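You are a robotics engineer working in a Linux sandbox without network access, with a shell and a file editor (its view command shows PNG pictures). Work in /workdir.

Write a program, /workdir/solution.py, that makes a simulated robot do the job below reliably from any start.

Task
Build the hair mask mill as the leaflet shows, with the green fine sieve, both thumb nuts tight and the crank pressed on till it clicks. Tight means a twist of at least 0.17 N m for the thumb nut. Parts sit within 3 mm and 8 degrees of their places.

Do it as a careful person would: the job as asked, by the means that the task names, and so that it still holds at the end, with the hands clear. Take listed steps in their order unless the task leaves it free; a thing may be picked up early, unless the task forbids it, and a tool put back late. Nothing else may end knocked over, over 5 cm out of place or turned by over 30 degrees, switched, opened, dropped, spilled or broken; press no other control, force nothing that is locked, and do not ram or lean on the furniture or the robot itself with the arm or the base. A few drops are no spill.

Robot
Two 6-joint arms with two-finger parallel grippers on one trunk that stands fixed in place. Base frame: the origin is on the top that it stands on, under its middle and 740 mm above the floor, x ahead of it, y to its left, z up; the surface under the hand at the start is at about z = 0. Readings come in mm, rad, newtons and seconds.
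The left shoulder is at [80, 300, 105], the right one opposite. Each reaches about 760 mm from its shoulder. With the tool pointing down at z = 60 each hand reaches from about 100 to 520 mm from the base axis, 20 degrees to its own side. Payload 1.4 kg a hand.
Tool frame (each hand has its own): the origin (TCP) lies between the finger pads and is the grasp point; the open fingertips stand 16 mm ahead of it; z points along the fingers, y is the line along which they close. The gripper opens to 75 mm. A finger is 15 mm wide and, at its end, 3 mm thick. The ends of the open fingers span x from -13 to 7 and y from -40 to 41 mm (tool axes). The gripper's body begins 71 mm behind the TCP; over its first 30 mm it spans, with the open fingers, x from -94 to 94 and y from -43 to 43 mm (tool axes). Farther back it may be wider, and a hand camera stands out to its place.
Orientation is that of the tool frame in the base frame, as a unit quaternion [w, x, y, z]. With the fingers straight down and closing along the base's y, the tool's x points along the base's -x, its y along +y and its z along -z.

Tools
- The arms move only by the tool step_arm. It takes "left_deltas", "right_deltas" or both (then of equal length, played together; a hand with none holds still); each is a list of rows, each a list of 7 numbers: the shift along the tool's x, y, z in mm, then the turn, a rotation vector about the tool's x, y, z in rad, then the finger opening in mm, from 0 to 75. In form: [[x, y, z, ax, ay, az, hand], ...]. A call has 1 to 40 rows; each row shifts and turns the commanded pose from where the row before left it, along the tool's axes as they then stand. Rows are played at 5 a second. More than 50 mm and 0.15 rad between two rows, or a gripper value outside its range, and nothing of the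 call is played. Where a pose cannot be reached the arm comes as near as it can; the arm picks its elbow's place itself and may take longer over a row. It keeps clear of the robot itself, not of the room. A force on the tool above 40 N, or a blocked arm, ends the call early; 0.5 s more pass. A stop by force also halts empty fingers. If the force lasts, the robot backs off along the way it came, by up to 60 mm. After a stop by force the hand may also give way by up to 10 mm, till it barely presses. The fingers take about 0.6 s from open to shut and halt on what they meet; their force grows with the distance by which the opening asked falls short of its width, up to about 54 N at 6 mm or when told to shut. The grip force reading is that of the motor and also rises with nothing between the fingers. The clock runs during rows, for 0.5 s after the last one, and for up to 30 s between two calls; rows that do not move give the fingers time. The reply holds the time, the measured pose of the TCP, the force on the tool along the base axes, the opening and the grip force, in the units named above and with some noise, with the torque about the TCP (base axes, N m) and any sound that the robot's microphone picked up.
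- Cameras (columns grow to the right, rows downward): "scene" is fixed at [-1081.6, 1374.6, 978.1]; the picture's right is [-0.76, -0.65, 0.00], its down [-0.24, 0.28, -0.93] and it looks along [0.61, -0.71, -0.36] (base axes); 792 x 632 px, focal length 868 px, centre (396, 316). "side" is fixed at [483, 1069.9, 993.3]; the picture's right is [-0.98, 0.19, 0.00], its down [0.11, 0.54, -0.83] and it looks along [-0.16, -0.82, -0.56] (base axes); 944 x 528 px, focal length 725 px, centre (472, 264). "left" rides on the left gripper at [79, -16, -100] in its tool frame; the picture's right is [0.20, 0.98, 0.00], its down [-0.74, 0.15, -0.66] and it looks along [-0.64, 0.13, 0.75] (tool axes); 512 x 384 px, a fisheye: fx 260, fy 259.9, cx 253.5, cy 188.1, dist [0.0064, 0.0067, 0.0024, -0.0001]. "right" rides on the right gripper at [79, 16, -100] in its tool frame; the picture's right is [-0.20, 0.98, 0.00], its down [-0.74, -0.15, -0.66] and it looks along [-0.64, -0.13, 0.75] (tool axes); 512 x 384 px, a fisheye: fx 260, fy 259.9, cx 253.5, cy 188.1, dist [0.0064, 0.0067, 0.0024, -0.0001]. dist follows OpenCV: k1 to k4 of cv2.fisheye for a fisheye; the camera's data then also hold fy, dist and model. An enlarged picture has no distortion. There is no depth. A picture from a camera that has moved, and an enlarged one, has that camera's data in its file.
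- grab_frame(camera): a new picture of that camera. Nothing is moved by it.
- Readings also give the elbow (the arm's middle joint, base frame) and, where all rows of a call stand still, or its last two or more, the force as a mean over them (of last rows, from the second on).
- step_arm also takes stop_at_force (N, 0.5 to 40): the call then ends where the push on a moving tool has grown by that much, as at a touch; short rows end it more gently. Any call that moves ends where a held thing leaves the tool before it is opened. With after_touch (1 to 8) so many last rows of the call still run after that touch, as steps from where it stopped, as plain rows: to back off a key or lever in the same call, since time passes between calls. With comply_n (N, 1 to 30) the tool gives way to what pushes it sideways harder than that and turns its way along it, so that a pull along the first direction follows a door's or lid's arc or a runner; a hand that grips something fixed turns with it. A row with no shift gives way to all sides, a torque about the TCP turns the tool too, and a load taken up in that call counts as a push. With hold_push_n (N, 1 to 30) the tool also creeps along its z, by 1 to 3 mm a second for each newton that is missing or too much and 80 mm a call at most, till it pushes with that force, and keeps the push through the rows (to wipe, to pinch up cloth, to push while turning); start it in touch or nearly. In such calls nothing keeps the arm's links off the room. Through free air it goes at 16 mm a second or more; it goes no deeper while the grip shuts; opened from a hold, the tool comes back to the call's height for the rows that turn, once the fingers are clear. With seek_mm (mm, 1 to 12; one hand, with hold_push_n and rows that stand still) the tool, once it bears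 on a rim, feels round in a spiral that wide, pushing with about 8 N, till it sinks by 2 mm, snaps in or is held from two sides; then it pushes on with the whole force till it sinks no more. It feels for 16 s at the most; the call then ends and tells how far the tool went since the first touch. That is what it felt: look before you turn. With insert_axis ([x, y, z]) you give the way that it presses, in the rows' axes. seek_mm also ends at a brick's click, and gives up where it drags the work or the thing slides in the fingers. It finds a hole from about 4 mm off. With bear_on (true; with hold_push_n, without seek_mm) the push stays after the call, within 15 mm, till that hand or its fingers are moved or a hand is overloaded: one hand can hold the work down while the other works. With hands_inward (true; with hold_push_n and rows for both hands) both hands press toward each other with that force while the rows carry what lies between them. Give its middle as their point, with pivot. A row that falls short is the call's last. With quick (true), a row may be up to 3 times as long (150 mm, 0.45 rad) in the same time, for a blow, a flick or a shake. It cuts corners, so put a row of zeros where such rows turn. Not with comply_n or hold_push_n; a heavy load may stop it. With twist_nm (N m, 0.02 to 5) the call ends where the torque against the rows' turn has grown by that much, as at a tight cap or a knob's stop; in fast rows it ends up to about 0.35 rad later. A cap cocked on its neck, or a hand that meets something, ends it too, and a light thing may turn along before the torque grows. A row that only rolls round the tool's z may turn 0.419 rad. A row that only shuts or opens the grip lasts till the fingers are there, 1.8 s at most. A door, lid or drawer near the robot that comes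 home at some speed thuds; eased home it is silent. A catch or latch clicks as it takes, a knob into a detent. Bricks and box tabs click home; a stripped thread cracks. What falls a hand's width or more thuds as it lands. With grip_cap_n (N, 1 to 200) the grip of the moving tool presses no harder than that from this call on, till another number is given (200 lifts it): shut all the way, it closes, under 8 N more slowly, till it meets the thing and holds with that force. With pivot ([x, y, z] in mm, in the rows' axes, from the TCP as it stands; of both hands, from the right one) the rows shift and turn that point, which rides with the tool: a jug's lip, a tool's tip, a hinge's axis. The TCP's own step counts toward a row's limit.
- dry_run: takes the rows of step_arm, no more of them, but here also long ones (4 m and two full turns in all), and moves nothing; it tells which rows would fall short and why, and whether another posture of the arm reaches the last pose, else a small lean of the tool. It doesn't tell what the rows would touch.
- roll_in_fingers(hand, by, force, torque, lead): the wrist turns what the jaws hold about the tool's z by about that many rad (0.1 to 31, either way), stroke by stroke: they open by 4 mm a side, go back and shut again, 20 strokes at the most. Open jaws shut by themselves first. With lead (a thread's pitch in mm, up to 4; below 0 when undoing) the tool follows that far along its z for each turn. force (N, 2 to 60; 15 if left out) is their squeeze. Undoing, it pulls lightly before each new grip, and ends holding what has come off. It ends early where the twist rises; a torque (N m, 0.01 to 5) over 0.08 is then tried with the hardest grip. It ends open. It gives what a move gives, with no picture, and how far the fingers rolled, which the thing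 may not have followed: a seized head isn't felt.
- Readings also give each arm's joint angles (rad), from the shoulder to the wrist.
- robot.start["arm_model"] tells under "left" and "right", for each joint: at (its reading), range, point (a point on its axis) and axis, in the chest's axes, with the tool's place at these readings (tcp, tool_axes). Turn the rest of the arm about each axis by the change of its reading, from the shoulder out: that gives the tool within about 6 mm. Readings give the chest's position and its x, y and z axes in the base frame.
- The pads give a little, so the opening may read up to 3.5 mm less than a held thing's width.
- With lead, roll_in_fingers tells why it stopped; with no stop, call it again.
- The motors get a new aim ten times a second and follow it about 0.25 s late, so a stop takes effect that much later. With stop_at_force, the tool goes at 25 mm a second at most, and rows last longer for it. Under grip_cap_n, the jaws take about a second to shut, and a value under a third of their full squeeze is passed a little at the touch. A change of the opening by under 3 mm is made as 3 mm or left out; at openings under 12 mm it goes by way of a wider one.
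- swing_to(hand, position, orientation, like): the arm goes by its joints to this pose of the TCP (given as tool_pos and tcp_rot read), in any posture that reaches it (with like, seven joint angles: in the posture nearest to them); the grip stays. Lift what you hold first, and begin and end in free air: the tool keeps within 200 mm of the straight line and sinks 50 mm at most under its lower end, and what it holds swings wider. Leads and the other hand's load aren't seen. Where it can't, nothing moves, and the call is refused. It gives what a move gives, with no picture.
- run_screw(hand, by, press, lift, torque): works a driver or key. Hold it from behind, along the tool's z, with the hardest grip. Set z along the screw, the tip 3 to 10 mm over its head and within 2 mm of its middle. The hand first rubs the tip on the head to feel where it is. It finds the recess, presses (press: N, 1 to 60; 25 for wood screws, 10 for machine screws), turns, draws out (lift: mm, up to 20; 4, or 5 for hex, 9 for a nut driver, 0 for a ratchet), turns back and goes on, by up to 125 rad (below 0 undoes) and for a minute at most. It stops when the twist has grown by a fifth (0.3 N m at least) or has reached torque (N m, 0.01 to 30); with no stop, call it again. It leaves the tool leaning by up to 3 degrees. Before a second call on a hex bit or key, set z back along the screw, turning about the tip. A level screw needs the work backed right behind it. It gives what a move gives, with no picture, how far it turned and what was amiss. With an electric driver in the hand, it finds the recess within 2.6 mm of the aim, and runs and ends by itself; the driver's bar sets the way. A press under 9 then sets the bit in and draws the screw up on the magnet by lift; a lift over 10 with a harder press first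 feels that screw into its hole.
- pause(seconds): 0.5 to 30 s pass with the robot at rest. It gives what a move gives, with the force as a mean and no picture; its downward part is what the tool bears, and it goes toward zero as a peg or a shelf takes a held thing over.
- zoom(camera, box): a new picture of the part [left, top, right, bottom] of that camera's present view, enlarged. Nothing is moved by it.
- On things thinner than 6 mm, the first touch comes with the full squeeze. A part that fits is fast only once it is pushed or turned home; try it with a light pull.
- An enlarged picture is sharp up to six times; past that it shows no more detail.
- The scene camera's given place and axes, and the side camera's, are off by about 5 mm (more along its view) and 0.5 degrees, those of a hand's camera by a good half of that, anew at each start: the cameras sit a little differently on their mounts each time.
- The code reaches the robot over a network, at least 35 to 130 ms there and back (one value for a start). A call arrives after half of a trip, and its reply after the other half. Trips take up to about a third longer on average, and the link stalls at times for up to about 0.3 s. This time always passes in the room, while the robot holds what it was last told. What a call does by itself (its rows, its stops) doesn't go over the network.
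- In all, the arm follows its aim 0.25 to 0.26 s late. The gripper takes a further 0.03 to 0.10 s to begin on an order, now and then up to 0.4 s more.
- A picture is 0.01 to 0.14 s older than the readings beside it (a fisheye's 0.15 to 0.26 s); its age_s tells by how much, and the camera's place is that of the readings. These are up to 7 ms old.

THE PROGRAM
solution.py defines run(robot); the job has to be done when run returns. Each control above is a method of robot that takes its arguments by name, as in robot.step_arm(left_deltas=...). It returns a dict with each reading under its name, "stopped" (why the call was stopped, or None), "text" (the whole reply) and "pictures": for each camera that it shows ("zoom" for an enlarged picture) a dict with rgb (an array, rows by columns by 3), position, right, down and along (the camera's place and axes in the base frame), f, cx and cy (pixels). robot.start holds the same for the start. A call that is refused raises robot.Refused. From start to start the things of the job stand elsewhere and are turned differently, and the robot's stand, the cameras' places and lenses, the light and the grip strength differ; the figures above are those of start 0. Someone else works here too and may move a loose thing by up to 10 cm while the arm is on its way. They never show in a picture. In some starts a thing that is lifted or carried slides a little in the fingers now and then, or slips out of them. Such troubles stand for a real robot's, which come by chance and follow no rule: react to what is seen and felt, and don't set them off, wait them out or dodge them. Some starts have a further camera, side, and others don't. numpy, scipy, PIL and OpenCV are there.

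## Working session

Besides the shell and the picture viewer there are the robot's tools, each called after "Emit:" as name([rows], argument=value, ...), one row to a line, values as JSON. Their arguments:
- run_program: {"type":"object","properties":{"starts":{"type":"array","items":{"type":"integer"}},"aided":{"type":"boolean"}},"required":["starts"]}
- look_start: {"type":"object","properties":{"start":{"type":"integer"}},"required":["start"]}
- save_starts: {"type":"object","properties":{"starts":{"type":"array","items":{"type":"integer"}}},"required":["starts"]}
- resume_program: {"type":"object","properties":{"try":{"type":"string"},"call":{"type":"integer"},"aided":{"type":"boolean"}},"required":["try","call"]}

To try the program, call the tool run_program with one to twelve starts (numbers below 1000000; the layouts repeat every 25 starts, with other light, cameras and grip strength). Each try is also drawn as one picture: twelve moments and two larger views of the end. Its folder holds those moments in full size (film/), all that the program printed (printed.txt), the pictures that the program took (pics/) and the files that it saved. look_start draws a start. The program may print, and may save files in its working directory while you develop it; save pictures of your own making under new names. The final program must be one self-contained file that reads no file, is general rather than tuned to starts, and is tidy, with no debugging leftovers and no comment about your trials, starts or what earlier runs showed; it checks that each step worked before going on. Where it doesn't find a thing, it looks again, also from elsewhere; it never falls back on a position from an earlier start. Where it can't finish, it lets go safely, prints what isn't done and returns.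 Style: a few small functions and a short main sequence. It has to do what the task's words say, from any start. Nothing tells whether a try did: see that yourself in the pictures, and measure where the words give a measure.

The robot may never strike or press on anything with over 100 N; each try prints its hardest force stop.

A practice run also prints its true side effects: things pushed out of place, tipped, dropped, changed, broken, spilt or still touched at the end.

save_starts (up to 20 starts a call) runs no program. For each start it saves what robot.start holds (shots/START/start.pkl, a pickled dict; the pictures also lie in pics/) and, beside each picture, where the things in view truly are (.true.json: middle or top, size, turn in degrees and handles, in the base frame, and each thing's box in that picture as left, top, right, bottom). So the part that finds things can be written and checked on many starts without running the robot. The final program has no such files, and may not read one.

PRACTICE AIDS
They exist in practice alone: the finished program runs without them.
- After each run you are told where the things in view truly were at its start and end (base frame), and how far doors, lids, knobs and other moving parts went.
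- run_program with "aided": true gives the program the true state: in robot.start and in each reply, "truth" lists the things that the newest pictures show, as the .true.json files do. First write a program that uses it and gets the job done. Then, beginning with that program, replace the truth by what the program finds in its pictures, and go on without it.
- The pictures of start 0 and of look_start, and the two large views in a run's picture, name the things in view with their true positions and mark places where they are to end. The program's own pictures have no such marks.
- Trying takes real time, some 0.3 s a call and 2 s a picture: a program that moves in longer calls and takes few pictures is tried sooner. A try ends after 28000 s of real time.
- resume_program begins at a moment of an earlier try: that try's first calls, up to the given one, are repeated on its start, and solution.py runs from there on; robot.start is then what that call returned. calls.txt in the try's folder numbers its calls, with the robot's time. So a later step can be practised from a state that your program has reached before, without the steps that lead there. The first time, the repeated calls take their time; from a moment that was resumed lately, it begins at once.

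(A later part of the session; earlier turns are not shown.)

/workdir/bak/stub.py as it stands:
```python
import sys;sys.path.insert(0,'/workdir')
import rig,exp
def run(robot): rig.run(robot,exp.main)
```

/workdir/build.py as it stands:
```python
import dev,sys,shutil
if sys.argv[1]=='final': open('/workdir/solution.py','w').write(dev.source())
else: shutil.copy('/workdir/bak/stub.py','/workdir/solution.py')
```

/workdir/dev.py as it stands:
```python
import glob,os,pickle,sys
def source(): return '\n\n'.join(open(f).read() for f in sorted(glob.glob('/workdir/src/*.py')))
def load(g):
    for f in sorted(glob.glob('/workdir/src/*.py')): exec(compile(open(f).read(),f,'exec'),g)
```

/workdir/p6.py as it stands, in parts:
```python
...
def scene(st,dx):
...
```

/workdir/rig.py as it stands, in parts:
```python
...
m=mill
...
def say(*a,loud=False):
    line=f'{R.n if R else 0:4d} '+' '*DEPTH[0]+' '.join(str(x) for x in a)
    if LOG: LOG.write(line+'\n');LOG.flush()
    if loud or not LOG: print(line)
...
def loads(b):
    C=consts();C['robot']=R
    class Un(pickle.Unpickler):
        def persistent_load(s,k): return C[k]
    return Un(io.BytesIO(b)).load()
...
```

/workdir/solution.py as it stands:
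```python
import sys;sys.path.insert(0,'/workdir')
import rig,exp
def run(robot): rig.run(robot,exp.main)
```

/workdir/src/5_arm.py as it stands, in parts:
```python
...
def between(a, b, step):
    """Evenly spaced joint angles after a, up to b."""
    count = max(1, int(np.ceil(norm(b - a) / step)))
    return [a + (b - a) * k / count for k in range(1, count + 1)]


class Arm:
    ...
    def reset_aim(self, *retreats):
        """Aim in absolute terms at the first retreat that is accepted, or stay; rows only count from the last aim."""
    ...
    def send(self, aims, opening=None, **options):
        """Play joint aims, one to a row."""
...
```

```bash
cd /workdir && sed -n '421,470p;600,660p' runs/034_start202/log.txt | cut -c1-220; sed -n '313,345p' runs/034_start202/calls.txt | cut -c1-200
```

```text
 313 FASTEN thumb nut true [331.0, 58.0, 143.0] y3.0 t0
 313  stroke left 10.0 210.0 0.4s
 314  route 3 0.4s
 315  follow left [-0.74  0.27  1.25  1.51  0.15 -1.81] err [ 0.1  0.1  1.6 -2.8  0.3  0.2] F [-3.4, 3.9, -4.3] T [-0.31, -0.21, -0.09]
 317  obs stand False [0.32, 0.36] 23 move [0. 0. 0.] [0. 0. 0.] 0.9s
 317  obs cup False [0.0] 1 move [0. 0. 0.] [0. 0. 0.] 0.0s
 317  obs hopper True [0.5] 163 move [ 1.  -0.2  2.4] [-0.2  0.3 -0.2] 0.1s
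 317  obs fine sieve True [0.34] 52 move [0.3 0.1 0.2] [-0.   0.1  0. ] 0.1s
 317  obs paddle False [0.26] 95 move [0. 0. 0.] [0. 0. 0.] 0.0s
 317  obs bridge bar True [0.6] 203 move [ 0.2  0.1 -0.2] [-0.  -0.   0.3] 0.1s
 317  obs thumb nut True [0.54] 138 move [ 0.3  0.3 -0.2] [-0.  -0.1 -0.1] 0.0s
 317  rel thumb nut [-0.9  0.2  6.4  0.  -0.1  0. ] true [331.0, 58.0, 143.0] y3.0 t0
 318  follow left [-0.73  0.28  1.34  1.45  0.15 -1.81] err [-0.1 -1.5 -0.8 -2.   0.  -0.1] F [4.0, -4.5, 9.9] T [0.24, 0.13, -0.09]
 320  obs stand False [0.0, 0.0] 1 move [0. 0. 0.] [0. 0. 0.] 0.5s
 320  obs cup False [0.0] 1 move [0. 0. 0.] [0. 0. 0.] 0.0s
 320  obs hopper True [0.42] 112 move [-1.  -1.1 -1.6] [ 0.1 -0.2 -0.2] 0.1s
 320  obs fine sieve True [0.51] 54 move [0.2 0.2 0.2] [-0.  0. -0.] 0.1s
 320  obs paddle False [0.24] 98 move [0. 0. 0.] [0. 0. 0.] 0.0s
 320  obs bridge bar True [0.63] 198 move [ 0.1 -0.  -0.1] [-0.1  0.   0.1] 0.1s
 320  obs thumb nut True [0.63] 126 move [-0.  -0.3  0.2] [ 0.1 -0.  -0.1] 0.0s
 320  rel thumb nut [-0.9  0.2  6.3  0.1 -0.1  0. ] true [331.0, 58.0, 143.0] y3.0 t0
 336  settle 12.30 -> 10.65 in 16
 338   grip 0 -> 0.0 31.1
 338  TROUBLE in stroke the fingers missed the thumb nut
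 340  grip 33 -> 32.9 0.1
 341  follow left [-0.74  0.25  1.23  1.49  0.15 -1.8 ] err [ 0.   0.1  0.3 -1.7 -0.1 -0.1] F [-6.0, 6.1, -6.9] T [-0.2, -0.23, 0.01]
 341 >> Trying again: the fingers missed the thumb nut.
 341 FASTEN thumb nut true [331.0, 58.0, 143.0] y5.0 t0
 341  stroke left 10.0 210.0 0.4s
 342  route 3 0.2s
 343  follow left [-0.73  0.27  1.25  1.51  0.15 -1.81] err [ 0.  -0.   0.7 -2.8 -0.2  0.1] F [-0.6, 2.0, 0.5] T [-0.24, -0.32, 0.0]
 345  obs stand True [0.38, 0.42] 26 move [0.7 0.1 0.4] [-0.1  0.1 -0. ] 0.9s
 345  obs cup False [0.0] 1 move [0. 0. 0.] [0. 0. 0.] 0.0s
 345  obs hopper True [0.52] 166 move [ 1.5 -1.7  0.7] [-0.2  0.2 -0.4] 0.1s
 345  obs fine sieve False [0.33] 54 move [0. 0. 0.] [0. 0. 0.] 0.1s
 345  obs paddle False [0.22] 92 move [0. 0. 0.] [0. 0. 0.] 0.0s
 345  obs bridge bar True [0.66] 200 move [ 0.2  0.1 -0.1] [-0.1  0.   0.1] 0.1s
 345  obs thumb nut True [0.52] 144 move [ 0.1  0.5 -0.3] [-0.1 -0.1 -0. ] 0.0s
 345  rel thumb nut [-1.   0.1  6.6  0.  -0.2 -0. ] true [331.0, 58.0, 143.0] y5.0 t0
 346  follow left [-0.74  0.28  1.34  1.45  0.15 -1.81] err [ 0.1 -0.8 -0.3 -0.4 -0.1  0. ] F [3.5, -1.8, 3.9] T [-0.05, 0.09, -0.03]
 348  obs stand False [0.26, 0.32] 7 move [0. 0. 0.] [0. 0. 0.] 0.6s
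 348  obs cup False [0.0] 1 move [0. 0. 0.] [0. 0. 0.] 0.0s
 348  obs hopper True [0.47] 106 move [-1.2 -0.4 -1. ] [ 0.1 -0.2 -0. ] 0.1s
 348  obs fine sieve True [0.45] 51 move [0.2 0.2 0.3] [-0.   0.1  0. ] 0.1s
 348  obs paddle False [0.26] 100 move [0. 0. 0.] [0. 0. 0.] 0.0s
 348  obs bridge bar True [0.7] 193 move [ 0.   0.  -0.2] [-0.  0. -0.] 0.1s
 348  obs thumb nut True [0.62] 148 move [-0.1 -0.2 -0. ] [ 0.  -0.1 -0.1] 0.0s
 348  rel thumb nut [-1.   0.2  6.4  0.  -0.2 -0. ] true [331.0, 58.0, 143.0] y5.0 t0
 351  settle 3.59 -> 0.44 in 3
 353   grip 0 -> 22.1 18.2
 443  follow left [-0.74  0.28  1.36  1.42  0.15 -1.81] err [ 0.  -0.2 -0.2  0.6  0.   0. ] F [-4.5, 2.9, -4.4] T [-0.04, -0.05, -0.05]
 445  obs stand False [0.28, 0.29] 27 move [0. 0. 0.] [0. 0. 0.] 0.9s
 445  obs cup False [0.0] 1 move [0. 0. 0.] [0. 0. 0.] 0.0s
 445  obs hopper True [0.45] 126 move [-0.   0.1  0.5] [-0.   0.1  0.1] 0.1s
 445  obs fine sieve True [0.49] 54 move [0.  0.1 0.3] [-0.  0.  0.] 0.1s
 445  obs paddle True [0.37] 102 move [ 0.1  0.  -0.2] [-0. -0. -0.] 0.1s
 445  obs bridge bar True [0.77] 199 move [-0.   0.1  0. ] [ 0.  0. -0.] 0.1s
 445  obs thumb nut True [0.64] 146 move [ 0. -0.  0.] [-0.  0. -0.] 0.0s
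 445  rel thumb nut [-1.1  0.1  0.6 -0.2 -0.6 -0. ] true [331.0, 58.0, 137.0] y71.0 t0
 446  settle 2.29 -> 0.36 in 1
 448   grip 0 -> 21.6 50.9
 449   follow left [-0.73  0.28  1.37  1.38  0.15 -1.56] err [-0.   0.  -0.2  0.3  0.3 -0.7] F [2.4, -5.9, 3.4] T [0.16, 0.08, 0.1] RES 163
 450   follow left [-0.74  0.28  1.37  1.33  0.15 -1.31] err [-0.   0.1 -0.2  0.1 -0.  -0.8] F [1.8, -3.2, 2.7] T [0.15, 0.02, 0.12] RES 150
 451   follow left [-0.74  0.28  1.37  1.29  0.13 -1.07] err [-0.1  0.1 -0.3  0.2 -0.3 -0.7] F [3.7, -3.4, 3.7] T [0.3, 0.12, 0.13] RES 140
 452   follow left [-0.74  0.28  1.37  1.26  0.11 -0.83] err [-0.2  0.1 -0.4  0.3 -0.2 -1.2] F [6.0, -6.1, 4.9] T [0.14, 0.1, 0.13] RES 226
 453   follow left [-0.75  0.28  1.37  1.23  0.08 -0.59] err [-0.2  0.1 -0.2  0.2 -0.1 -1.4] F [3.8, -3.0, 4.3] T [0.17, 0.12, 0.2] RES 240
 454   follow left [-0.76  0.28  1.37  1.21  0.04 -0.36] err [ 0.   0.1 -0.2  0.  -0.2 -1.8] F [4.0, -4.0, 4.4] T [0.15, 0.06, 0.28] RES 299
 455   follow left [-0.77  0.28  1.37  1.2   0.   -0.12] err [ 0.1  0.1 -0.2 -0.1 -0.1 -2.6] F [4.3, -4.5, 3.8] T [0.19, 0.06, 0.45] RES 436
 457   grip 33 -> 33.3 0.0
 457  STROKE True 2
 459  grip 33 -> 33.3 0.0
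 460  follow left [-0.76  0.3   1.23  1.31  0.   -0.17] err [ 0.1 -0.7  1.  -0.4 -0.1  0. ] F [-6.4, 6.2, -6.5] T [-0.07, -0.05, -0.01]
 460 MOUNT thumb nut t=717 cpu=91 ([328.0, -2.0, 116.0], -91.0) ([331.0, -2.0, 70.0], -90.0)
 460  plan thumb nut left z[ 0.33 -0.09 -0.94] y[ 0.27  0.96 -0.  ] at [416. 189.  -0.] c0.2 -> left z[ 0.09 -0.33 -0.94] y[ 0.96  0.27 -0.  ] at [317. -57. 130.] c1.2 0.5s
 462  PICK thumb nut true [434.0, 183.0, 7.0] y-122.0 t0
 463   route 3 0.4s
 464   follow left [-0.32  0.24  1.87  0.57 -0.01 -0.04] err [ 0.5 -0.1 -0.7  1.4 -0.3  0.7] F [-1.5, -1.2, 3.6] T [0.04, 0.04, 0.06]
 466   obs thumb nut True [0.57, 0.58] 148 move [ 2.5 -1.   0.4] [ 0.2 -0.  -0.3] 0.1s
 467   follow left [-0.32  0.26  1.92  0.51 -0.01 -0.03] err [-0.1 -0.2 -0.2  0.6  0.6  0.3] F [0.2, 0.8, 3.1] T [0.0, 0.09, -0.08]
 469   obs thumb nut True [0.62] 146 move [-0.7 -0.5 -0.6] [0.1 0.  2.8] 0.0s
 470   follow left [-0.32  0.27  1.93  0.48 -0.01 -0.03] err [ 0.1 -0.1 -0.1  0.6  0.5 -0. ] F [-0.4, 0.1, 3.2] T [0.08, 0.06, -0.03]
 486   settle 3.09 -> 2.52 in 16
 488   grip 0 -> 21.6 34.6
 489   follow left [-0.3   0.24  1.87  0.57 -0.05 -0.02] err [ 0.   0.9 -0.1  0.3  0.  -0. ] F [-0.5, -1.7, -4.0] T [-0.04, -0.1, 0.0]
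 491   obs thumb nut True [0.59] 120 move [ 0.2  0.8 -0.5] [-0.3 -0.1  0.1] 0.0s
 491  FIT_ON thumb nut true [432.0, 183.0, 21.0] y-122.0 t3
 492   route 3 0.5s
 493   follow left [-0.95  0.56  0.87  1.28 -0.14  0.33] err [-0.  -1.3  2.1 -1.2 -1.4 -0.6] F [-4.3, 5.8, -4.7] T [-0.06, -0.04, 0.05]
 495   obs thumb nut True [0.6] 118 move [ 0.  -0.1 -0. ] [0.2 0.1 0. ] 0.0s
 495   obs stand True [0.55] 253 move [-1.6  0.3  0.7] [-0.  -0.2 -0.2] 0.2s
 495   obs cup False [0.0] 1 move [0. 0. 0.] [0. 0. 0.] 0.0s
 495   obs hopper True [0.57] 257 move [ 0.1 -0.3  0.5] [-0.1  0.   0. ] 0.1s
 495   obs fine sieve True [0.35] 132 move [ 0.3 -0.1  0. ] [-0.1 -0.   0.2] 0.1s
 495   obs paddle True [0.38] 187 move [-0. -0. -0.] [ 0.1 -0.   0. ] 0.1s
 495   obs bridge bar True [0.69] 374 move [-0.   0.1 -0. ] [-0.  -0.  -0.2] 0.1s
 495   obs thumb nut True [0.48] 19 move [-0.   0.1  0. ] [-0.  -0.  -0.1] 0.0s
 496   follow left [-0.96  0.54  0.94  1.23 -0.14  0.34] err [ 0.   0.2  0.8  0.3 -0.4 -0.6] F [4.2, -2.9, 7.8] T [0.06, 0.16, 0.05]
 496   THREAD thumb nut true [327.0, -58.0, 147.0] y180.0 t2
 498    obs thumb nut True [0.59] 120 move [-0.   0.  -0.1] [-0.1  0.   0. ] 0.0s
 498    obs stand True [0.56] 76 move [-0.4 -0.1 -0.1] [-0.  0. -0.] 0.2s
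 498    obs cup False [0.0] 1 move [0. 0. 0.] [0. 0. 0.] 0.0s
 498    obs hopper True [0.61] 138 move [ 0.1  0.8 -0.4] [ 0.1 -0.1 -0. ] 0.1s
 498    obs fine sieve False [0.25] 58 move [0. 0. 0.] [0. 0. 0.] 0.1s
 498    obs paddle True [0.41] 101 move [ 0.   0.  -0.1] [ 0. -0.  0.] 0.1s
 498    obs bridge bar True [0.83] 200 move [ 0.  0. -0.] [-0.  -0.  -0.1] 0.1s
 498    obs thumb nut True [0.59] 13 move [ 0.  0. -0.] [ 0. -0. -0.] 0.0s
 499    follow left [-0.96  0.52  0.98  1.2  -0.14  0.34] err [-0.  -0.1  0.8 -0.4  0.1 -0.4] F [6.5, -7.6, 5.4] T [0.02, 0.11, 0.03]
 515    settle 1.54 -> 3.98 in 16
 517    obs thumb nut True [0.42, 0.64] 110 move [-0.1  0.6 -0.4] [-3.9 -0.6  0. ] 0.2s
 517    obs stand True [0.47, 0.59] 62 move [-1.6 -0.3 -0.1] [-0.1  0.  -0.2] 1.3s
 517    obs cup False [0.0] 1 move [0. 0. 0.] [0. 0. 0.] 0.0s
313 433.6 s zoom
314 435.1 s dry_run
315 439.1 s step_arm
316 439.2 s grab_frame
317 439.4 s zoom
318 442.6 s step_arm
319 442.8 s grab_frame
320 442.9 s zoom
321 445.2 s step_arm
322 446.4 s step_arm
323 447.7 s step_arm
324 448.9 s step_arm
325 450.2 s step_arm
326 451.4 s step_arm
327 452.6 s step_arm
328 453.9 s step_arm
329 455.1 s step_arm
330 456.4 s step_arm
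331 457.6 s step_arm
332 458.9 s step_arm
333 460.1 s step_arm
334 461.5 s step_arm
335 462.7 s step_arm
336 464.0 s step_arm
337 464.8 s step_arm
338 467.1 s step_arm
339 467.9 s step_arm
340 469.3 s step_arm
341 471.4 s step_arm
342 472.1 s dry_run
343 473.5 s step_arm
344 473.6 s grab_frame
345 473.8 s zoom
```

```bash
cd /workdir && cat > /tmp/n1.py <<'E'
import json,sys,numpy as np
np.set_printoptions(precision=2,suppress=True,linewidth=250)
L=[json.loads(l) for l in open('runs/034_start202/nudges.txt')]
print(len(L))
for i,(name,step,got,kick,lag,d) in enumerate(L[:130]):
    if i>=int(sys.argv[1]): print(i,name[0],'step',np.array(step),'got',np.array(got),'k',np.array(kick)[:,1:4].ravel(),'lag',np.array(lag)[:,1:4].ravel())
E
./r /tmp/n1.py 25
```

```text
591
25 l step [-0.   -0.   -0.16 -0.    0.34 -0.  ] got [-0.01  0.01  0.03 -0.    0.34  0.14] k [0.57 1.38 0.15 0.15 0.15 0.39] lag [-0.69 -2.19 -0.73  1.09 -0.19  0.99]
26 l step [-0.   -0.52 -0.   -0.61 -0.   -0.21] got [-0.15 -1.02  0.06 -0.56  0.03 -0.28] k [0.57 1.5  0.15 0.15 0.15 0.39] lag [-1.08 -2.37 -0.69  0.94 -0.64  1.  ]
27 l step [-0.    0.49 -0.   -0.   -0.    0.67] got [-0.05  0.31  0.    0.03  0.05  0.48] k [0.33 1.5  0.18 0.15 0.15 0.39] lag [-1.08 -2.37 -0.69  0.94 -0.64  1.  ]
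28 l step [-0.    0.16 -0.   -0.17 -0.   -0.  ] got [-0.03  0.04 -0.03 -0.05  0.01 -0.07] k [0.33 1.5  0.18 0.26 0.15 0.39] lag [-1.08 -2.37 -0.69  0.94 -0.64  1.  ]
29 l step [-0.    0.17 -0.   -0.   -0.    0.36] got [ 0.07  0.23  0.05 -0.05 -0.12  0.42] k [0.33 1.5  0.26 0.34 0.15 0.39] lag [-1.08 -2.37 -0.69  0.94 -0.64  1.  ]
30 l step [-0.   -0.   -0.    0.13  0.54 -0.  ] got [-0.1  -0.02 -0.1   0.02  0.51 -0.01] k [0.33 1.5  0.26 0.3  0.15 0.39] lag [-1.03 -2.66 -0.65  1.06 -0.83  0.84]
31 l step [-0.   -0.63 -0.   -0.   -0.   -0.67] got [-0.04 -0.77  0.04 -0.02  0.08 -0.31] k [0.33 1.5  0.26 0.3  0.15 0.45] lag [-0.82 -3.2  -0.28  1.35 -1.26  1.23]
32 l step [-0.   -0.   -0.   -0.    0.15 -0.88] got [-0.07  0.    0.01  0.01  0.42 -0.81] k [0.25 1.5  0.26 0.3  0.15 0.45] lag [-0.82 -3.2  -0.28  1.35 -1.26  1.23]
33 l step [-0.   -0.   -0.   -0.   -0.   -0.59] got [ 0.03 -0.01 -0.02  0.02  0.03 -0.64] k [0.25 1.5  0.26 0.3  0.15 0.45] lag [-0.82 -3.2  -0.28  1.35 -1.26  1.23]
34 l step [-0.   -0.    2.61 -0.   -0.32 -0.25] got [-0.   -1.27  1.81 -1.3   0.01 -0.72] k [0.25 1.5  0.26 0.3  0.15 0.45] lag [-0.5  -3.45  0.17  1.63 -1.36  1.83]
35 l step [-0.    1.82 -0.    2.09 -0.33 -0.  ] got [ 0.05  0.42 -0.49  0.54 -0.06  0.03] k [0.25 1.5  0.26 0.3  0.39 0.45] lag [-0.5  -3.45  0.17  1.63 -1.36  1.83]
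36 l step [-0.    1.76 -0.    2.02 -0.35 -0.  ] got [-0.01  0.72 -1.    0.9  -0.09 -0.03] k [0.25 1.5  0.26 0.54 0.39 0.69] lag [-0.5  -3.45  0.17  1.63 -1.36  1.83]
37 l step [-0.   -0.    2.33 -0.   -0.25 -0.55] got [-0.12 -0.66  0.8  -0.78  0.11 -0.7 ] k [0.25 1.5  0.26 0.78 0.39 0.93] lag [-0.5  -3.45  0.17  1.63 -1.36  1.83]
38 l step [-0.    1.79 -0.    2.08 -0.    0.8 ] got [-0.03  0.85 -1.04  1.01 -0.01  0.28] k [0.25 1.5  0.26 0.78 0.63 0.93] lag [-0.5  -3.45  0.17  1.63 -1.36  1.83]
39 l step [-0.   -0.    2.29 -0.   -0.   -0.  ] got [ 0.01 -1.25  1.68 -1.44  0.03 -0.09] k [0.25 1.5  0.26 1.02 0.63 1.17] lag [-0.5  -3.45  0.17  1.63 -1.36  1.83]
40 l step [-0.    1.69 -0.    1.91 -0.    0.62] got [-0.01  0.89 -1.23  0.95 -0.02  0.18] k [0.25 1.5  0.26 1.02 0.87 1.17] lag [-0.5  -3.45  0.17  1.63 -1.36  1.83]
41 l step [-0.   -0.    2.31 -0.   -0.   -0.  ] got [ 0.06 -1.34  1.71 -1.49 -0.   -0.11] k [0.25 1.5  0.26 1.26 0.87 1.41] lag [-0.5  -3.45  0.17  1.63 -1.36  1.83]
42 l step [-0.    1.74 -0.    1.93 -0.    0.85] got [-0.06  0.91 -1.18  0.91  0.04  0.55] k [0.25 1.5  0.26 1.26 1.11 1.41] lag [-0.5  -3.45  0.17  1.63 -1.36  1.83]
43 l step [-0.   -0.    2.31 -0.   -0.   -0.  ] got [ 0.04 -1.48  1.97 -1.7  -0.02 -0.09] k [0.25 1.5  0.26 1.5  1.11 1.65] lag [-0.5  -3.45  0.17  1.63 -1.36  1.83]
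44 l step [-0.    1.69 -0.    1.91 -0.    0.69] got [-0.05  1.1  -1.5   1.16 -0.02  0.43] k [0.25 1.5  0.26 1.5  1.31 1.65] lag [-0.5  -3.45  0.17  1.63 -1.36  1.83]
45 l step [-0.   -0.    2.34 -0.   -0.   -0.  ] got [-0.05 -1.18  1.58 -1.42  0.04 -0.04] k [0.25 1.5  0.26 1.74 1.31 1.89] lag [-0.5  -3.45  0.17  1.63 -1.36  1.83]
46 l step [-0.    1.7  -0.    2.14 -0.   -0.  ] got [ 0.04  1.36 -1.88  1.65 -0.07  0.  ] k [0.25 1.5  0.26 1.74 1.55 1.89] lag [-0.5  -3.45  0.17  1.63 -1.36  1.83]
47 l step [-0.   -0.    2.41 -0.   -0.   -0.  ] got [ 0.08 -1.24  1.72 -1.51 -0.03 -0.03] k [0.25 1.5  0.26 1.94 1.55 2.13] lag [-0.5  -3.45  0.17  1.63 -1.36  1.83]
48 l step [-0.    1.71 -0.    2.09 -0.    0.51] got [-0.04  1.2  -1.53  1.41  0.01  0.46] k [0.25 1.5  0.26 1.94 1.79 2.13] lag [-0.5  -3.45  0.17  1.63 -1.36  1.83]
49 l step [-0.   -0.    2.27 -0.   -0.   -0.  ] got [ 0.14 -1.34  1.79 -1.61 -0.11  0.02] k [0.25 1.5  0.26 2.18 1.79 2.37] lag [-0.5  -3.45  0.17  1.63 -1.36  1.83]
50 l step [-0.    0.87 -0.   -0.   -0.    1.48] got [ 0.17  2.11  0.13  0.56 -0.06  1.66] k [0.25 1.5  0.26 2.18 2.03 2.37] lag [-0.27 -3.62  0.56  1.69 -1.52  2.41]
51 l step [-0.   -1.31 -0.   -0.   -0.28 -2.97] got [-0.04 -0.79 -0.01  0.14 -1.07 -2.4 ] k [0.25 1.5  0.26 1.94 2.03 2.37] lag [-0.27 -3.62  0.56  1.69 -1.52  2.41]
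52 l step [-0.   -0.56 -0.   -0.    0.82 -1.73] got [-0.1  -0.47 -0.06  0.02  0.99 -1.57] k [0.49 1.5  0.26 1.94 2.03 2.37] lag [-0.27 -3.62  0.56  1.69 -1.52  2.41]
53 l step [-0.   -0.   -0.   -0.    0.66 -0.  ] got [-0.11  0.08 -0.26 -0.01  0.83 -0.25] k [0.54 1.5  0.26 1.94 2.03 2.37] lag [-0.36 -3.39  0.46  1.46 -1.42  2.16]
54 l step [-0.    0.19 -0.   -0.    0.31 -1.82] got [-0.14  1.48 -0.25  0.19  0.39 -1.67] k [0.54 1.5  0.26 1.94 2.03 2.37] lag [-0.39 -3.26  0.36  1.4  -1.37  1.91]
55 l step [-0.   -1.14 -0.   -0.    0.13 -0.2 ] got [-0.01 -0.94  0.02 -0.05  0.14 -0.56] k [0.54 1.5  0.26 1.7  2.03 2.37] lag [-0.39 -3.26  0.36  1.4  -1.37  1.91]
56 l step [-0.   -0.   -0.   -0.    0.37 -2.63] got [-0.17  0.03 -0.05  0.32  0.34 -2.75] k [0.66 1.5  0.26 1.7  2.03 2.37] lag [-0.39 -3.29  0.27  1.4  -1.38  1.69]
57 l step [-0.   -0.   -0.   -0.   -0.   -1.86] got [ 0.06 -0.02  0.03 -0.02 -0.1  -2.02] k [0.66 1.5  0.26 1.7  2.03 2.37] lag [-0.39 -3.29  0.27  1.4  -1.38  1.69]
58 l step [-0.    0.19 -0.   -0.    0.55 -2.23] got [-0.14  1.25 -0.05  0.15  0.62 -2.05] k [0.66 1.5  0.26 1.7  2.03 2.37] lag [-0.39 -3.22  0.17  1.4  -1.36  1.44]
59 l step [-0.   -1.03 -0.   -0.   -0.   -1.17] got [ 0.04 -0.87 -0.04  0.1  -0.04 -1.12] k [0.66 1.5  0.26 1.46 2.03 2.37] lag [-0.39 -3.22  0.17  1.4  -1.36  1.44]
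60 l step [-0.    0.34 -0.   -0.    0.4  -1.57] got [-0.04  1.31 -0.04  0.07  0.4  -1.59] k [0.75 1.5  0.26 1.46 2.03 2.37] lag [-0.39 -3.06  0.07  1.4  -1.29  1.19]
61 l step [-0.   -0.96 -0.   -0.   -0.   -0.45] got [-0.01 -0.99 -0.05 -0.03 -0.03 -0.64] k [0.75 1.5  0.26 1.22 2.03 2.37] lag [-0.39 -3.06  0.07  1.4  -1.29  1.19]
62 l step [-0.    0.16 -0.   -0.   -0.   -1.6 ] got [-0.1   0.94 -0.12  0.14  0.19 -1.74] k [0.73 1.5  0.26 1.22 2.03 2.37] lag [-0.37 -2.93 -0.05  1.42 -1.24  0.88]
63 l step [-0.   -0.71 -0.   -0.   -0.   -0.29] got [-0.11 -0.78 -0.05 -0.01 -0.   -0.21] k [0.73 1.5  0.26 0.98 2.03 2.37] lag [-0.37 -2.93 -0.05  1.42 -1.24  0.88]
64 l step [-0.    0.36 -0.   -0.    0.19  0.36] got [-0.03  0.78  0.02  0.12  0.34  0.68] k [0.69 1.5  0.26 0.98 2.03 2.37] lag [-0.38 -2.63 -0.13  1.42 -1.12  0.7 ]
65 l step [-0.   -0.42 -0.   -0.   -0.15 -0.85] got [-0.02 -0.34 -0.01  0.01 -0.58 -0.66] k [0.69 1.5  0.26 0.74 2.03 2.37] lag [-0.38 -2.63 -0.13  1.42 -1.12  0.7 ]
66 l step [-0.   -0.   -0.   -0.    0.43 -0.28] got [ 0.02  0.07 -0.08 -0.    0.48 -0.53] k [0.74 1.5  0.26 0.74 2.03 2.37] lag [-0.38 -2.63 -0.13  1.42 -1.12  0.7 ]
67 l step [-0.    0.34 -0.   -0.   -0.   -1.75] got [-0.07  0.33 -0.1  -0.    0.04 -1.59] k [0.74 1.5  0.26 0.74 2.03 2.37] lag [-0.38 -2.54 -0.23  1.42 -1.08  0.45]
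68 l step [-0.    0.18 -0.   -0.47 -0.76 -0.  ] got [ 0.19  0.41 -0.12 -0.01 -0.51  0.03] k [0.74 1.5  0.26 0.75 2.03 2.37] lag [-0.2  -2.63 -0.89  1.86 -0.79  0.36]
69 l step [-0.   -0.16 -0.   -0.35 -0.64 -0.  ] got [ 0.04 -0.08  0.02 -0.04 -0.26  0.11] k [0.74 1.5  0.5  0.62 2.03 2.37] lag [-0.2  -2.63 -0.89  1.86 -0.79  0.36]
70 l step [-0.  -0.  -0.  -0.4 -0.5 -0. ] got [ 0.05  0.01  0.01 -0.01 -0.12  0.01] k [0.79 1.5  0.69 0.62 2.03 2.37] lag [-0.2  -2.63 -0.89  1.86 -0.79  0.36]
71 l step [-0.   -0.   -0.   -0.41 -0.48 -0.  ] got [ 0.15  0.   -0.02  0.02 -0.33  0.03] k [0.79 1.5  0.92 0.62 2.03 2.37] lag [-0.2  -2.63 -0.89  1.86 -0.79  0.36]
72 l step [-0.   -0.   -0.   -0.41 -0.47 -0.  ] got [ 0.08 -0.01 -0.   -0.   -0.19 -0.04] k [0.79 1.5  1.16 0.62 2.03 2.37] lag [-0.2  -2.63 -0.89  1.86 -0.79  0.36]
73 l step [-0.   -0.   -0.   -0.41 -0.43 -0.  ] got [ 0.11 -0.06 -0.    0.03 -0.21  0.03] k [0.79 1.5  1.4  0.62 2.03 2.37] lag [-0.2  -2.63 -0.89  1.86 -0.79  0.36]
74 l step [-0.   -0.   -0.   -0.41 -0.45 -0.  ] got [ 0.1  -0.02 -0.    0.   -0.29  0.03] k [0.79 1.5  1.64 0.62 2.03 2.37] lag [-0.2  -2.63 -0.89  1.86 -0.79  0.36]
75 l step [-0.   -0.   -0.   -0.4  -0.38 -0.  ] got [ 0.07  0.02  0.02 -0.09 -0.16 -0.04] k [0.79 1.5  1.88 0.62 2.03 2.37] lag [-0.2  -2.63 -0.89  1.86 -0.79  0.36]
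76 l step [-0.   -0.   -0.   -0.36 -0.41  0.17] got [ 0.02  0.01 -0.01 -1.26 -1.28  0.58] k [0.79 1.5  2.07 0.62 2.03 2.37] lag [-0.2  -2.63 -0.89  1.86 -0.79  0.36]
77 l step [-0.   -0.   -0.    0.89  0.71 -0.  ] got [0.03 0.01 0.02 1.05 0.37 0.05] k [0.79 1.5  1.83 0.62 2.03 2.37] lag [-0.2  -2.63 -0.89  1.86 -0.79  0.36]
78 l step [-0.   -0.   -0.   -0.19  0.27 -0.  ] got [-0.02 -0.01 -0.01 -1.06  0.28 -0.03] k [0.79 1.5  1.83 0.62 2.03 2.28] lag [-0.2  -2.63 -0.89  1.86 -0.79  0.36]
79 l step [-0.   -0.   -0.    0.87 -0.   -0.  ] got [-0.01  0.01 -0.02  1.24  0.02 -0.01] k [0.79 1.5  1.59 0.62 2.03 2.28] lag [-0.2  -2.63 -0.89  1.86 -0.79  0.36]
80 l step [-0.   -0.   -0.   -0.33 -0.   -0.  ] got [ 0.08  0.   -0.02 -0.98 -0.09  0.04] k [0.79 1.5  1.59 0.62 2.03 2.06] lag [-0.2  -2.63 -0.89  1.86 -0.79  0.36]
81 l step [-0.   -0.   -0.    0.68 -0.   -0.17] got [-0.03  0.02 -0.02  1.13  0.06 -0.02] k [0.79 1.5  1.35 0.62 2.03 2.06] lag [-0.2  -2.63 -0.89  1.86 -0.79  0.36]
82 l step [-0.   -0.   -0.   -0.43 -0.   -0.17] got [ 0.04  0.01 -0.05 -0.91 -0.04 -0.04] k [0.79 1.5  1.35 0.62 2.03 1.82] lag [-0.2  -2.63 -0.89  1.86 -0.79  0.36]
83 l step [-0.   -0.   -0.    0.54 -0.   -0.21] got [ 0.04 -0.02  0.04  1.01  0.01 -0.13] k [0.79 1.5  1.11 0.62 2.03 1.82] lag [-0.2  -2.63 -0.89  1.86 -0.79  0.36]
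84 l step [-0.   -0.17 -0.33 -0.   -0.    0.61] got [ 0.01 -0.4  -0.25 -0.15 -0.11  0.62] k [0.79 1.5  1.11 0.62 2.03 1.58] lag [-0.34 -3.05 -0.82  1.93 -1.38  0.49]
85 l step [-0.   -0.    0.15 -0.   -0.    0.59] got [-0.02 -0.56  2.11 -0.9  -0.05  0.38] k [0.65 1.55 1.11 0.62 2.03 1.58] lag [-0.34 -3.05 -0.82  1.93 -1.38  0.49]
86 l step [-0.   -0.   -0.81 -0.   -0.    0.81] got [-0.01 -0.02 -0.31 -0.29  0.03  0.93] k [0.65 1.55 1.11 0.62 1.79 1.58] lag [-0.34 -3.05 -0.82  1.93 -1.38  0.49]
87 l step [-0.   -0.2  -0.14 -0.   -0.    0.12] got [-0.01 -0.55  0.76 -0.28  0.02  0.4 ] k [0.65 1.79 1.11 0.62 1.79 1.58] lag [-0.34 -3.05 -0.82  1.93 -1.38  0.49]
88 l step [-0.    0.12 -0.53 -0.   -0.   -0.  ] got [ 0.    0.08 -1.17 -0.15 -0.03  0.09] k [0.44 2.03 1.11 0.62 1.79 1.58] lag [-0.34 -3.05 -0.82  1.93 -1.38  0.49]
89 l step [-0.   -0.    0.82 -0.   -0.   -0.  ] got [-0.02 -0.66  2.22 -0.74  0.01 -0.02] k [0.44 1.79 1.11 0.64 1.79 1.58] lag [-0.34 -3.05 -0.82  1.93 -1.38  0.49]
90 l step [-0.   -0.   -0.46 -0.   -0.    0.24] got [-0.03  0.09 -0.64  0.2   0.07  0.13] k [0.44 1.79 1.11 0.64 1.55 1.58] lag [-0.34 -3.05 -0.82  1.93 -1.38  0.49]
91 l step [-0.  -0.  -0.  -0.  -0.   0.3] got [ 0.03 -0.09  0.55 -0.12 -0.08  0.4 ] k [0.44 1.69 1.11 0.64 1.55 1.58] lag [-0.34 -3.05 -0.82  1.93 -1.38  0.49]
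92 l step [-0.   -0.   -0.44 -0.   -0.   -0.  ] got [-0.01  0.04 -0.71  0.03  0.04 -0.04] k [0.44 1.69 1.11 0.64 1.55 1.58] lag [-0.34 -3.05 -0.82  1.93 -1.38  0.49]
93 l step [-0.   -0.    0.22 -0.   -0.   -0.  ] got [ 0.04 -0.21  1.55 -0.35 -0.05  0.02] k [0.44 1.53 1.11 0.64 1.55 1.58] lag [-0.34 -3.05 -0.82  1.93 -1.38  0.49]
94 l step [-0.   -0.   -0.91 -0.   -0.   -0.15] got [-0.02 -0.   -1.58  0.04  0.02 -0.52] k [0.44 1.53 1.11 0.64 1.31 1.58] lag [-0.34 -3.05 -0.82  1.93 -1.38  0.49]
95 l step [-0.   -0.    0.61 -0.   -0.    0.38] got [-0.03 -0.25  2.03 -0.33 -0.    0.47] k [0.44 1.29 1.11 0.64 1.31 1.58] lag [-0.34 -3.05 -0.82  1.93 -1.38  0.49]
96 l step [-0.   -0.   -0.98 -0.   -0.    0.28] got [ 0.03 -0.03 -1.01  0.02 -0.01  0.37] k [0.44 1.29 1.11 0.64 1.07 1.58] lag [-0.34 -3.05 -0.82  1.93 -1.38  0.49]
97 l step [-0.    0.13 -0.   -0.   -0.   -0.18] got [-0.01  0.01  0.17 -0.05  0.03 -0.5 ] k [0.44 1.27 1.11 0.64 1.07 1.58] lag [-0.34 -3.05 -0.82  1.93 -1.38  0.49]
98 l step [-0.   -0.   -0.14 -0.   -0.    0.22] got [-0.02  0.04 -0.52  0.09 -0.    0.15] k [0.44 1.27 1.11 0.71 1.07 1.58] lag [-0.34 -3.05 -0.82  1.93 -1.38  0.49]
99 l step [-0.   -0.    0.28 -0.   -0.    0.28] got [-0.04 -0.25  1.76 -0.37  0.03  0.03] k [0.44 1.05 1.11 0.71 1.07 1.58] lag [-0.34 -3.05 -0.82  1.93 -1.38  0.49]
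100 l step [-0.    0.26 -0.67 -0.   -0.    1.79] got [-0.01  0.31 -0.29  0.05 -0.04  1.82] k [0.44 1.05 1.11 0.71 0.83 1.58] lag [-0.24 -3.3  -0.72  2.17 -1.48  0.74]
101 l step [-0.   -0.   -0.39 -0.   -0.    0.67] got [ 0.02  0.01  0.19 -0.07 -0.01  0.94] k [0.44 1.27 1.11 0.68 0.83 1.58] lag [-0.24 -3.3  -0.72  2.17 -1.48  0.74]
102 l step [-0.   -0.   -0.5  -0.   -0.   -0.17] got [-0.01 -0.02  0.06 -0.13  0.01 -0.1 ] k [0.44 1.51 1.11 0.68 0.83 1.58] lag [-0.24 -3.3  -0.72  2.17 -1.48  0.74]
103 l step [-0.   -0.17 -0.38 -0.   -0.   -0.  ] got [-0.03 -0.62 -0.01 -0.26 -0.   -0.01] k [0.44 1.75 1.11 0.68 0.83 1.58] lag [-0.24 -3.3  -0.72  2.17 -1.48  0.74]
104 l step [-0.    0.24 -0.   -0.   -0.    0.33] got [ 0.01 -0.03  0.84 -0.09 -0.01  0.3 ] k [0.2  1.98 1.11 0.68 0.83 1.58] lag [-0.24 -3.3  -0.72  2.17 -1.48  0.74]
105 l step [-0.    0.2  -0.74 -0.   -0.   -0.  ] got [-0.01  0.09 -0.32 -0.01  0.03 -0.05] k [0.2  1.98 1.11 0.84 0.83 1.58] lag [-0.24 -3.3  -0.72  2.17 -1.48  0.74]
106 l step [-0.   -0.   -0.39 -0.   -0.    0.22] got [-0.03  0.03  0.18  0.02  0.02  0.13] k [0.2  2.22 1.11 0.91 0.83 1.58] lag [-0.24 -3.3  -0.72  2.17 -1.48  0.74]
107 l step [-0.   -0.   -0.57 -0.   -0.    0.31] got [ 0.03 -0.11 -0.52 -0.23 -0.04  0.45] k [0.2  2.46 1.11 0.91 0.83 1.58] lag [-0.24 -3.3  -0.72  2.17 -1.48  0.74]
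108 l step [-0.   -0.    0.23 -0.   -0.   -0.15] got [-0.02 -0.71  2.31 -0.95  0.04 -0.14] k [0.2  2.49 1.11 0.91 0.83 1.58] lag [-0.24 -3.3  -0.72  2.17 -1.48  0.74]
109 l step [-0.   -0.   -0.84 -0.   -0.   -0.  ] got [-0.01  0.08 -0.28 -0.14  0.07 -0.01] k [0.2  2.49 1.11 0.91 0.59 1.58] lag [-0.24 -3.3  -0.72  2.17 -1.48  0.74]
110 l step [-0.   -0.17 -0.4  -0.   -0.   -0.  ] got [-0.01 -0.14  0.15 -0.18  0.01 -0.01] k [0.2  2.73 1.11 0.91 0.59 1.58] lag [-0.24 -3.3  -0.72  2.17 -1.48  0.74]
111 l step [-0.   -0.17 -0.32 -0.   -0.   -0.  ] got [-0.02 -0.13  0.11  0.01 -0.   -0.01] k [0.23 2.97 1.11 0.91 0.59 1.58] lag [-0.24 -3.3  -0.72  2.17 -1.48  0.74]
112 l step [-0.   -0.   -0.44 -0.   -0.   -0.  ] got [-0.03 -0.12  0.43 -0.19 -0.08 -0.01] k [0.25 3.21 1.11 0.91 0.59 1.58] lag [-0.24 -3.3  -0.72  2.17 -1.48  0.74]
113 l step [-0.   -0.   -0.58 -0.   -0.    0.59] got [-0.02  0.05 -0.12  0.06  0.03  0.45] k [0.25 3.45 1.11 0.91 0.59 1.58] lag [-0.24 -3.3  -0.72  2.17 -1.48  0.74]
114 l step [-0.   -0.   -0.52 -0.   -0.    0.27] got [ 0.02 -0.04 -0.3  -0.11 -0.03  0.44] k [0.25 3.69 1.11 0.91 0.59 1.58] lag [-0.24 -3.3  -0.72  2.17 -1.48  0.74]
115 l step [-0.   -0.15 -0.   -0.   -0.   -0.  ] got [-0.02  0.03  0.32  0.09  0.05 -0.04] k [0.25 3.82 1.11 0.91 0.59 1.58] lag [-0.24 -3.3  -0.72  2.17 -1.48  0.74]
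116 l step [-0.   -0.   -0.73 -0.   -0.   -1.64] got [ 0.01 -0.02 -0.78 -0.02 -0.04 -1.66] k [0.36 3.82 1.11 0.91 0.59 1.58] lag [-0.24 -3.3  -0.72  2.17 -1.48  0.74]
117 l step [-0.   -0.   -0.   -0.    0.19 -0.59] got [-0.02 -0.01  0.27  0.03  0.27 -0.7 ] k [0.36 3.79 1.11 0.91 0.59 1.58] lag [-0.24 -3.3  -0.72  2.17 -1.48  0.74]
118 l step [-0.   -0.   -0.24 -0.   -0.   -0.  ] got [-0.01 -0.   -0.41 -0.11  0.01  0.02] k [0.36 3.79 1.11 0.91 0.59 1.58] lag [-0.24 -3.3  -0.72  2.17 -1.48  0.74]
119 l step [-0.   -0.    0.32 -0.   -0.    0.16] got [-0.02 -0.05  1.18 -0.08  0.02  0.14] k [0.36 3.69 1.11 0.91 0.59 1.58] lag [-0.24 -3.3  -0.72  2.17 -1.48  0.74]
120 l step [-0.   -0.12 -0.7  -0.   -0.    0.37] got [-0.04 -0.08 -0.93  0.11  0.04  0.26] k [0.36 3.69 1.11 0.91 0.35 1.58] lag [-0.24 -3.3  -0.72  2.17 -1.48  0.74]
121 l step [-0.   -0.   -0.   -0.    0.22 -0.36] got [-0.01 -0.03  0.13 -0.03  0.1  -0.26] k [0.38 3.55 1.11 0.91 0.35 1.58] lag [-0.24 -3.3  -0.72  2.17 -1.48  0.74]
122 l step [-0.   -0.   -0.   -0.   -0.    0.43] got [ 0.03 -0.06  0.31 -0.1  -0.05  0.49] k [0.38 3.55 1.11 0.91 0.35 1.58] lag [-0.24 -3.3  -0.72  2.17 -1.48  0.74]
123 l step [-0.   -0.   -0.17 -0.   -0.   -0.  ] got [-0.01  0.01 -0.41  0.01  0.04  0.03] k [0.38 3.55 1.11 0.91 0.35 1.58] lag [-0.24 -3.3  -0.72  2.17 -1.48  0.74]
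124 l step [-0.   -0.    0.24 -0.   -0.   -0.  ] got [-0.02  0.02  0.83 -0.03 -0.04 -0.07] k [0.38 3.4  1.11 0.91 0.35 1.58] lag [-0.24 -3.3  -0.72  2.17 -1.48  0.74]
125 l step [-0.   -0.   -0.52 -0.   -0.    0.41] got [ 0.03 -0.03 -0.13  0.02 -0.02  0.46] k [0.38 3.4  1.11 0.91 0.11 1.58] lag [-0.24 -3.3  -0.72  2.17 -1.48  0.74]
126 l step [-0.   -0.   -0.41 -0.   -0.   -0.12] got [-0.1   0.08 -0.2  -0.07  0.09 -0.08] k [0.38 3.64 1.11 0.91 0.11 1.58] lag [-0.24 -3.3  -0.72  2.17 -1.48  0.74]
127 l step [-0.   -0.14 -0.   -0.   -0.    0.57] got [-0.   -0.09  0.22 -0.07  0.01  0.44] k [0.38 3.77 1.11 0.91 0.11 1.58] lag [-0.24 -3.3  -0.72  2.17 -1.48  0.74]
128 l step [-0.   -0.   -0.21 -0.   -0.   -0.  ] got [ 0.05  0.13 -0.23  0.24 -0.03  0.02] k [0.42 3.77 1.11 0.91 0.11 1.58] lag [-0.24 -3.3  -0.72  2.17 -1.48  0.74]
129 l step [-0.   -0.   -0.29 -0.   -0.   -0.17] got [ 0.   -0.11 -1.4  -0.14 -0.08 -0.43] k [0.42 3.75 1.11 0.91 0.11 1.58] lag [-0.24 -3.3  -0.72  2.17 -1.48  0.74]
```

```bash
cd /workdir && ls runs/034_start202/ck | tr '\n' ' '; cat > exp.py <<'E'
import rig
from rig import m,say
import numpy as np
DEG=np.pi/180
def band(arm,tag):
    a0=arm.aim.copy();out=[]
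    for s in (-1,1,-1):
        d=np.array([3,3,4,3,3,3])*DEG*s*[1,1,1,1,1,1]
        arm.send(m.between(arm.aim,a0+d,.03)+[a0+d]*2)
        out.append(np.degrees(arm.aim-arm.q))
    arm.send(m.between(arm.aim,a0,.03))
    say(tag,'q',arm.q,'centre',(out[1]+out[2])/2,'half',(out[1]-out[2])/2,loud=True)
def swing(arm):
    q=arm.q;arm.reset_aim(arm.aim);say('swing moved',np.degrees(arm.q-q),loud=True)
def main(scene,part,*a):
    arm=scene.arms[1];say('lag',np.degrees(arm.lag),loud=True)
    a=arm.aim-m.SHOULDER*.25
    arm.send(m.between(arm.aim,a,.05))
    band(arm,'as is')
    swing(arm)
    band(arm,'after swing')
    home=arm.aim.copy()
    for q in ([-0.74,0.0,1.35,1.3,0,0],[-0.5,-.1,1.9,.8,0,0],[-.9,.4,.75,1.3,0,0]):
        arm.send(m.between(arm.aim,np.array(q),.08));band(arm,'pose')
    arm.send(m.between(arm.aim,home,.08));band(arm,'home')
    for q in ([-0.74,0.0,1.25,1.53,.15,-1.81],[-0.74,0.0,1.25,1.53,.15,0],[-0.74,0.0,1.25,1.53,.15,1.81],[-0.74,0.0,1.25,1.53,.15,-1.81]):
        q=np.array(q);arm.send(m.between(arm.aim,q,.1)+[q]*2);say('limit',np.degrees(arm.aim-arm.q),loud=True)
        for k in range(3):
            arm.send([q-.03*np.eye(6)[3],q,q]);say('   again',np.degrees(arm.aim-arm.q),loud=True)
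    arm.send(m.between(arm.aim,home,.08));band(arm,'home after limit')
    swing(arm)
    band(arm,'after swing')
E
echo '{"overlay":0,"from":[["034_start202",496,"thread"]]}' > cfg.json; ./r build.py stub
```

```text
0038_mount1.pkl 0040_pick.pkl 0052_recover.pkl 0053_set_down.pkl 0057_recover.pkl 0060_search.pkl 0068_pick.pkl 0082_fit_on.pkl 0087_thread.pkl 0100_lower_home.pkl 0105_mount2.pkl 0107_pick.pkl 0120_fit_on.pkl 0125_thread.pkl 0134_lower_home.pkl 0140_mount3.pkl 0142_pick.pkl 0155_fit_on.pkl 0160_thread.pkl 0170_lower_home.pkl 0176_mount4.pkl 0178_pick.pkl 0195_fit_on.pkl 0200_thread.pkl 0213_lower_home.pkl 0219_mount5.pkl 0223_pick.pkl 0238_fit_on.pkl 0243_thread.pkl 0259_thread.pkl 0271_lower_home.pkl 0277_mount6.pkl 0279_pick.pkl 0293_fit_on.pkl 0298_thread.pkl 0308_lower_home.pkl 0313_fasten.pkl 0341_fasten.pkl 0460_mount7.pkl 0462_pick.pkl 0491_fit_on.pkl 0496_thread.pkl 0942_lower_home.pkl 0947_fasten.pkl 1092_mount8.pkl 1098_pick.pkl 1124_fit_on.pkl 1129_thread.pkl 1242_lower_home.pkl 1248_mount9.pkl 1250_pick.pkl 1265_set_down.pkl 1275_pick.pkl 1288_fit_on.pkl 1293_thread.pkl 1324_lower_home.pkl 1325_press_home.pkl 1332_recover.pkl 1333_set_down.pkl 1343_pick.pkl 1357_fit_on.pkl 1362_thread.pkl 1372_lower_home.pkl 1373_press_home.pkl 
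```

Emit:
resume_program(try="034_start202", call=496, aided=true)

```text
start 202: the program ran to its end; ended at 897 s after 56 calls; force stops 0; side effects: mill nut1 is still touched; picture: runs/036_start202/film.png
truly, at the start (base frame, mm): catch cup middle [449.0, -147.0, 29.0], turned -85.0 degrees; mill hopper middle [406.0, -269.0, 23.0], turned -22.0 degrees; fine sieve middle [357.0, -136.0, 13.0], turned -85.0 degrees; mill paddle middle [234.0, -408.0, 36.0], turned -171.0 degrees; bridge bar middle [424.0, 11.0, 5.0], turned -81.0 degrees; spacer ring middle [193.0, -229.0, 5.0], turned -34.0 degrees; thumb nut middle [174.0, 75.0, 7.0], turned -69.0 degrees; thumb nut middle [434.0, 183.0, 7.0], turned -122.0 degrees; crank middle [192.0, 5.0, 10.0], turned -124.0 degrees; thumb screw middle [396.0, 298.0, 16.0], turned -90.0 degrees; yellow comb row middle [411.0, 361.0, 21.0], turned -90.0 degrees; red comb row middle [411.0, 397.0, 21.0], turned -90.0 degrees; blue comb row middle [411.0, 433.0, 21.0], turned -90.0 degrees; brush back middle [291.0, 412.0, 16.0], turned -90.0 degrees; green comb row middle [411.0, 469.0, 21.0], turned -90.0 degrees; coarse sieve middle [266.0, -152.0, 13.0], turned -90.0 degrees
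truly, at the end (base frame, mm): catch cup middle [330.0, -1.0, 43.0], turned -22.0 degrees; mill hopper middle [331.0, -2.0, 97.0], turned 90.0 degrees; fine sieve middle [332.0, -2.0, 90.0], turned -56.0 degrees; mill paddle middle [328.0, -2.0, 116.0], turned -91.0 degrees; bridge bar middle [332.0, -3.0, 125.0], turned -90.0 degrees; spacer ring middle [193.0, -229.0, 5.0], turned -34.0 degrees; thumb nut middle [331.0, 58.0, 137.0], turned -19.0 degrees; thumb nut middle [313.0, -55.0, 257.0], turned 180.0 degrees; crank middle [192.0, 5.0, 10.0], turned -124.0 degrees; mill stand middle [331.0, -2.0, 70.0], turned -90.0 degrees; coarse sieve middle [266.0, -152.0, 13.0], turned -90.0 degrees; leaflet middle [619.0, -124.0, 133.0], turned -94.0 degrees; thumb screw middle [396.0, 298.0, 16.0], turned -90.0 degrees
 496 lag [[-0.84 -0.39 -2.95 -1.02 -0.34 -1.27]
 [-0.29  1.91 -1.13  0.41  1.17  0.35]]
 501 as is q [-0.97  0.3   0.94  1.21 -0.15  0.32] centre [-0.62  0.55 -1.53 -0.62  0.6  -0.02] half [0.39 1.31 0.17 0.96 0.78 0.49]
 502 swing moved [-0.1   1.03 -0.2   0.12  0.64  0.28]
 506 after swing q [-0.97  0.3   0.93  1.2  -0.14  0.32] centre [ 0.01 -0.25 -0.42 -0.32 -0.07 -0.06] half [0.49 1.4  0.34 1.11 0.83 0.63]
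 511 pose q [-0.74 -0.01  1.34  1.28 -0.02 -0.01] centre [-0.01 -0.16 -0.23 -0.33 -0.07 -0.01] half [0.53 0.78 1.13 0.81 0.73 0.66]
 516 pose q [-0.51 -0.12  1.89  0.78 -0.02 -0.01] centre [-0.07 -0.17 -0.46 -0.24  0.04 -0.12] half [0.44 0.81 0.81 0.83 0.92 0.62]
 521 pose q [-0.91  0.39  0.75  1.29 -0.01 -0.02] centre [ 0.17  0.02 -0.43 -0.11  0.02  0.1 ] half [0.48 1.09 0.79 0.86 0.75 0.6 ]
 526 home q [-0.98  0.31  0.92  1.2  -0.14  0.32] centre [ 0.17  0.16 -0.81  0.1  -0.23  0.04] half [0.36 1.05 1.06 0.91 1.   0.73]
 527 limit [ 0.5  -0.81  0.33  2.62  0.61 -0.63]
 528    again [ 0.49 -0.8   0.35  2.62  0.52 -0.45]
 529    again [ 0.49 -0.79  0.33  2.61  0.48 -0.41]
 530    again [ 0.48 -0.79  0.33  2.61  0.47 -0.42]
 531 limit [ 0.43 -0.69  0.    2.65  0.43  0.73]
 532    again [ 0.46 -0.72  0.09  2.58  0.4   0.68]
 533    again [ 0.43 -0.72  0.09  2.58  0.42  0.67]
 534    again [ 0.43 -0.69  0.04  2.61  0.42  0.67]
 535 limit [ 0.4  -0.66  0.02  2.63  0.37  1.04]
 536    again [ 0.42 -0.65  0.02  2.65  0.31  0.66]
 537    again [ 0.44 -0.67  0.02  2.61  0.32  0.62]
 538    again [ 0.43 -0.66  0.03  2.6   0.32  0.61]
 539 limit [ 0.32 -0.61 -0.06  2.67  0.41 -0.88]
 540    again [ 0.33 -0.6  -0.04  2.66  0.39 -0.71]
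 541    again [ 0.38 -0.58 -0.05  2.66  0.42 -0.51]
 542    again [ 0.33 -0.59 -0.04  2.65  0.38 -0.55]
 547 home after limit q [-0.98  0.3   0.93  1.19 -0.13  0.32] centre [ 0.21  0.29 -0.77  0.32 -0.3   0.23] half [0.39 1.05 0.71 0.76 0.93 0.66]
 548 swing moved [ 0.12 -0.03  0.42 -0.03  0.12  0.18]
 552 after swing q [-0.97  0.31  0.92  1.2  -0.14  0.32] centre [ 0.1  -0.38  0.13 -0.37 -0.21  0.07] half [0.39 1.25 0.85 0.91 1.01 0.69]
 552 calls 552 pics 0 t 897 wall 225 cpu 2
```

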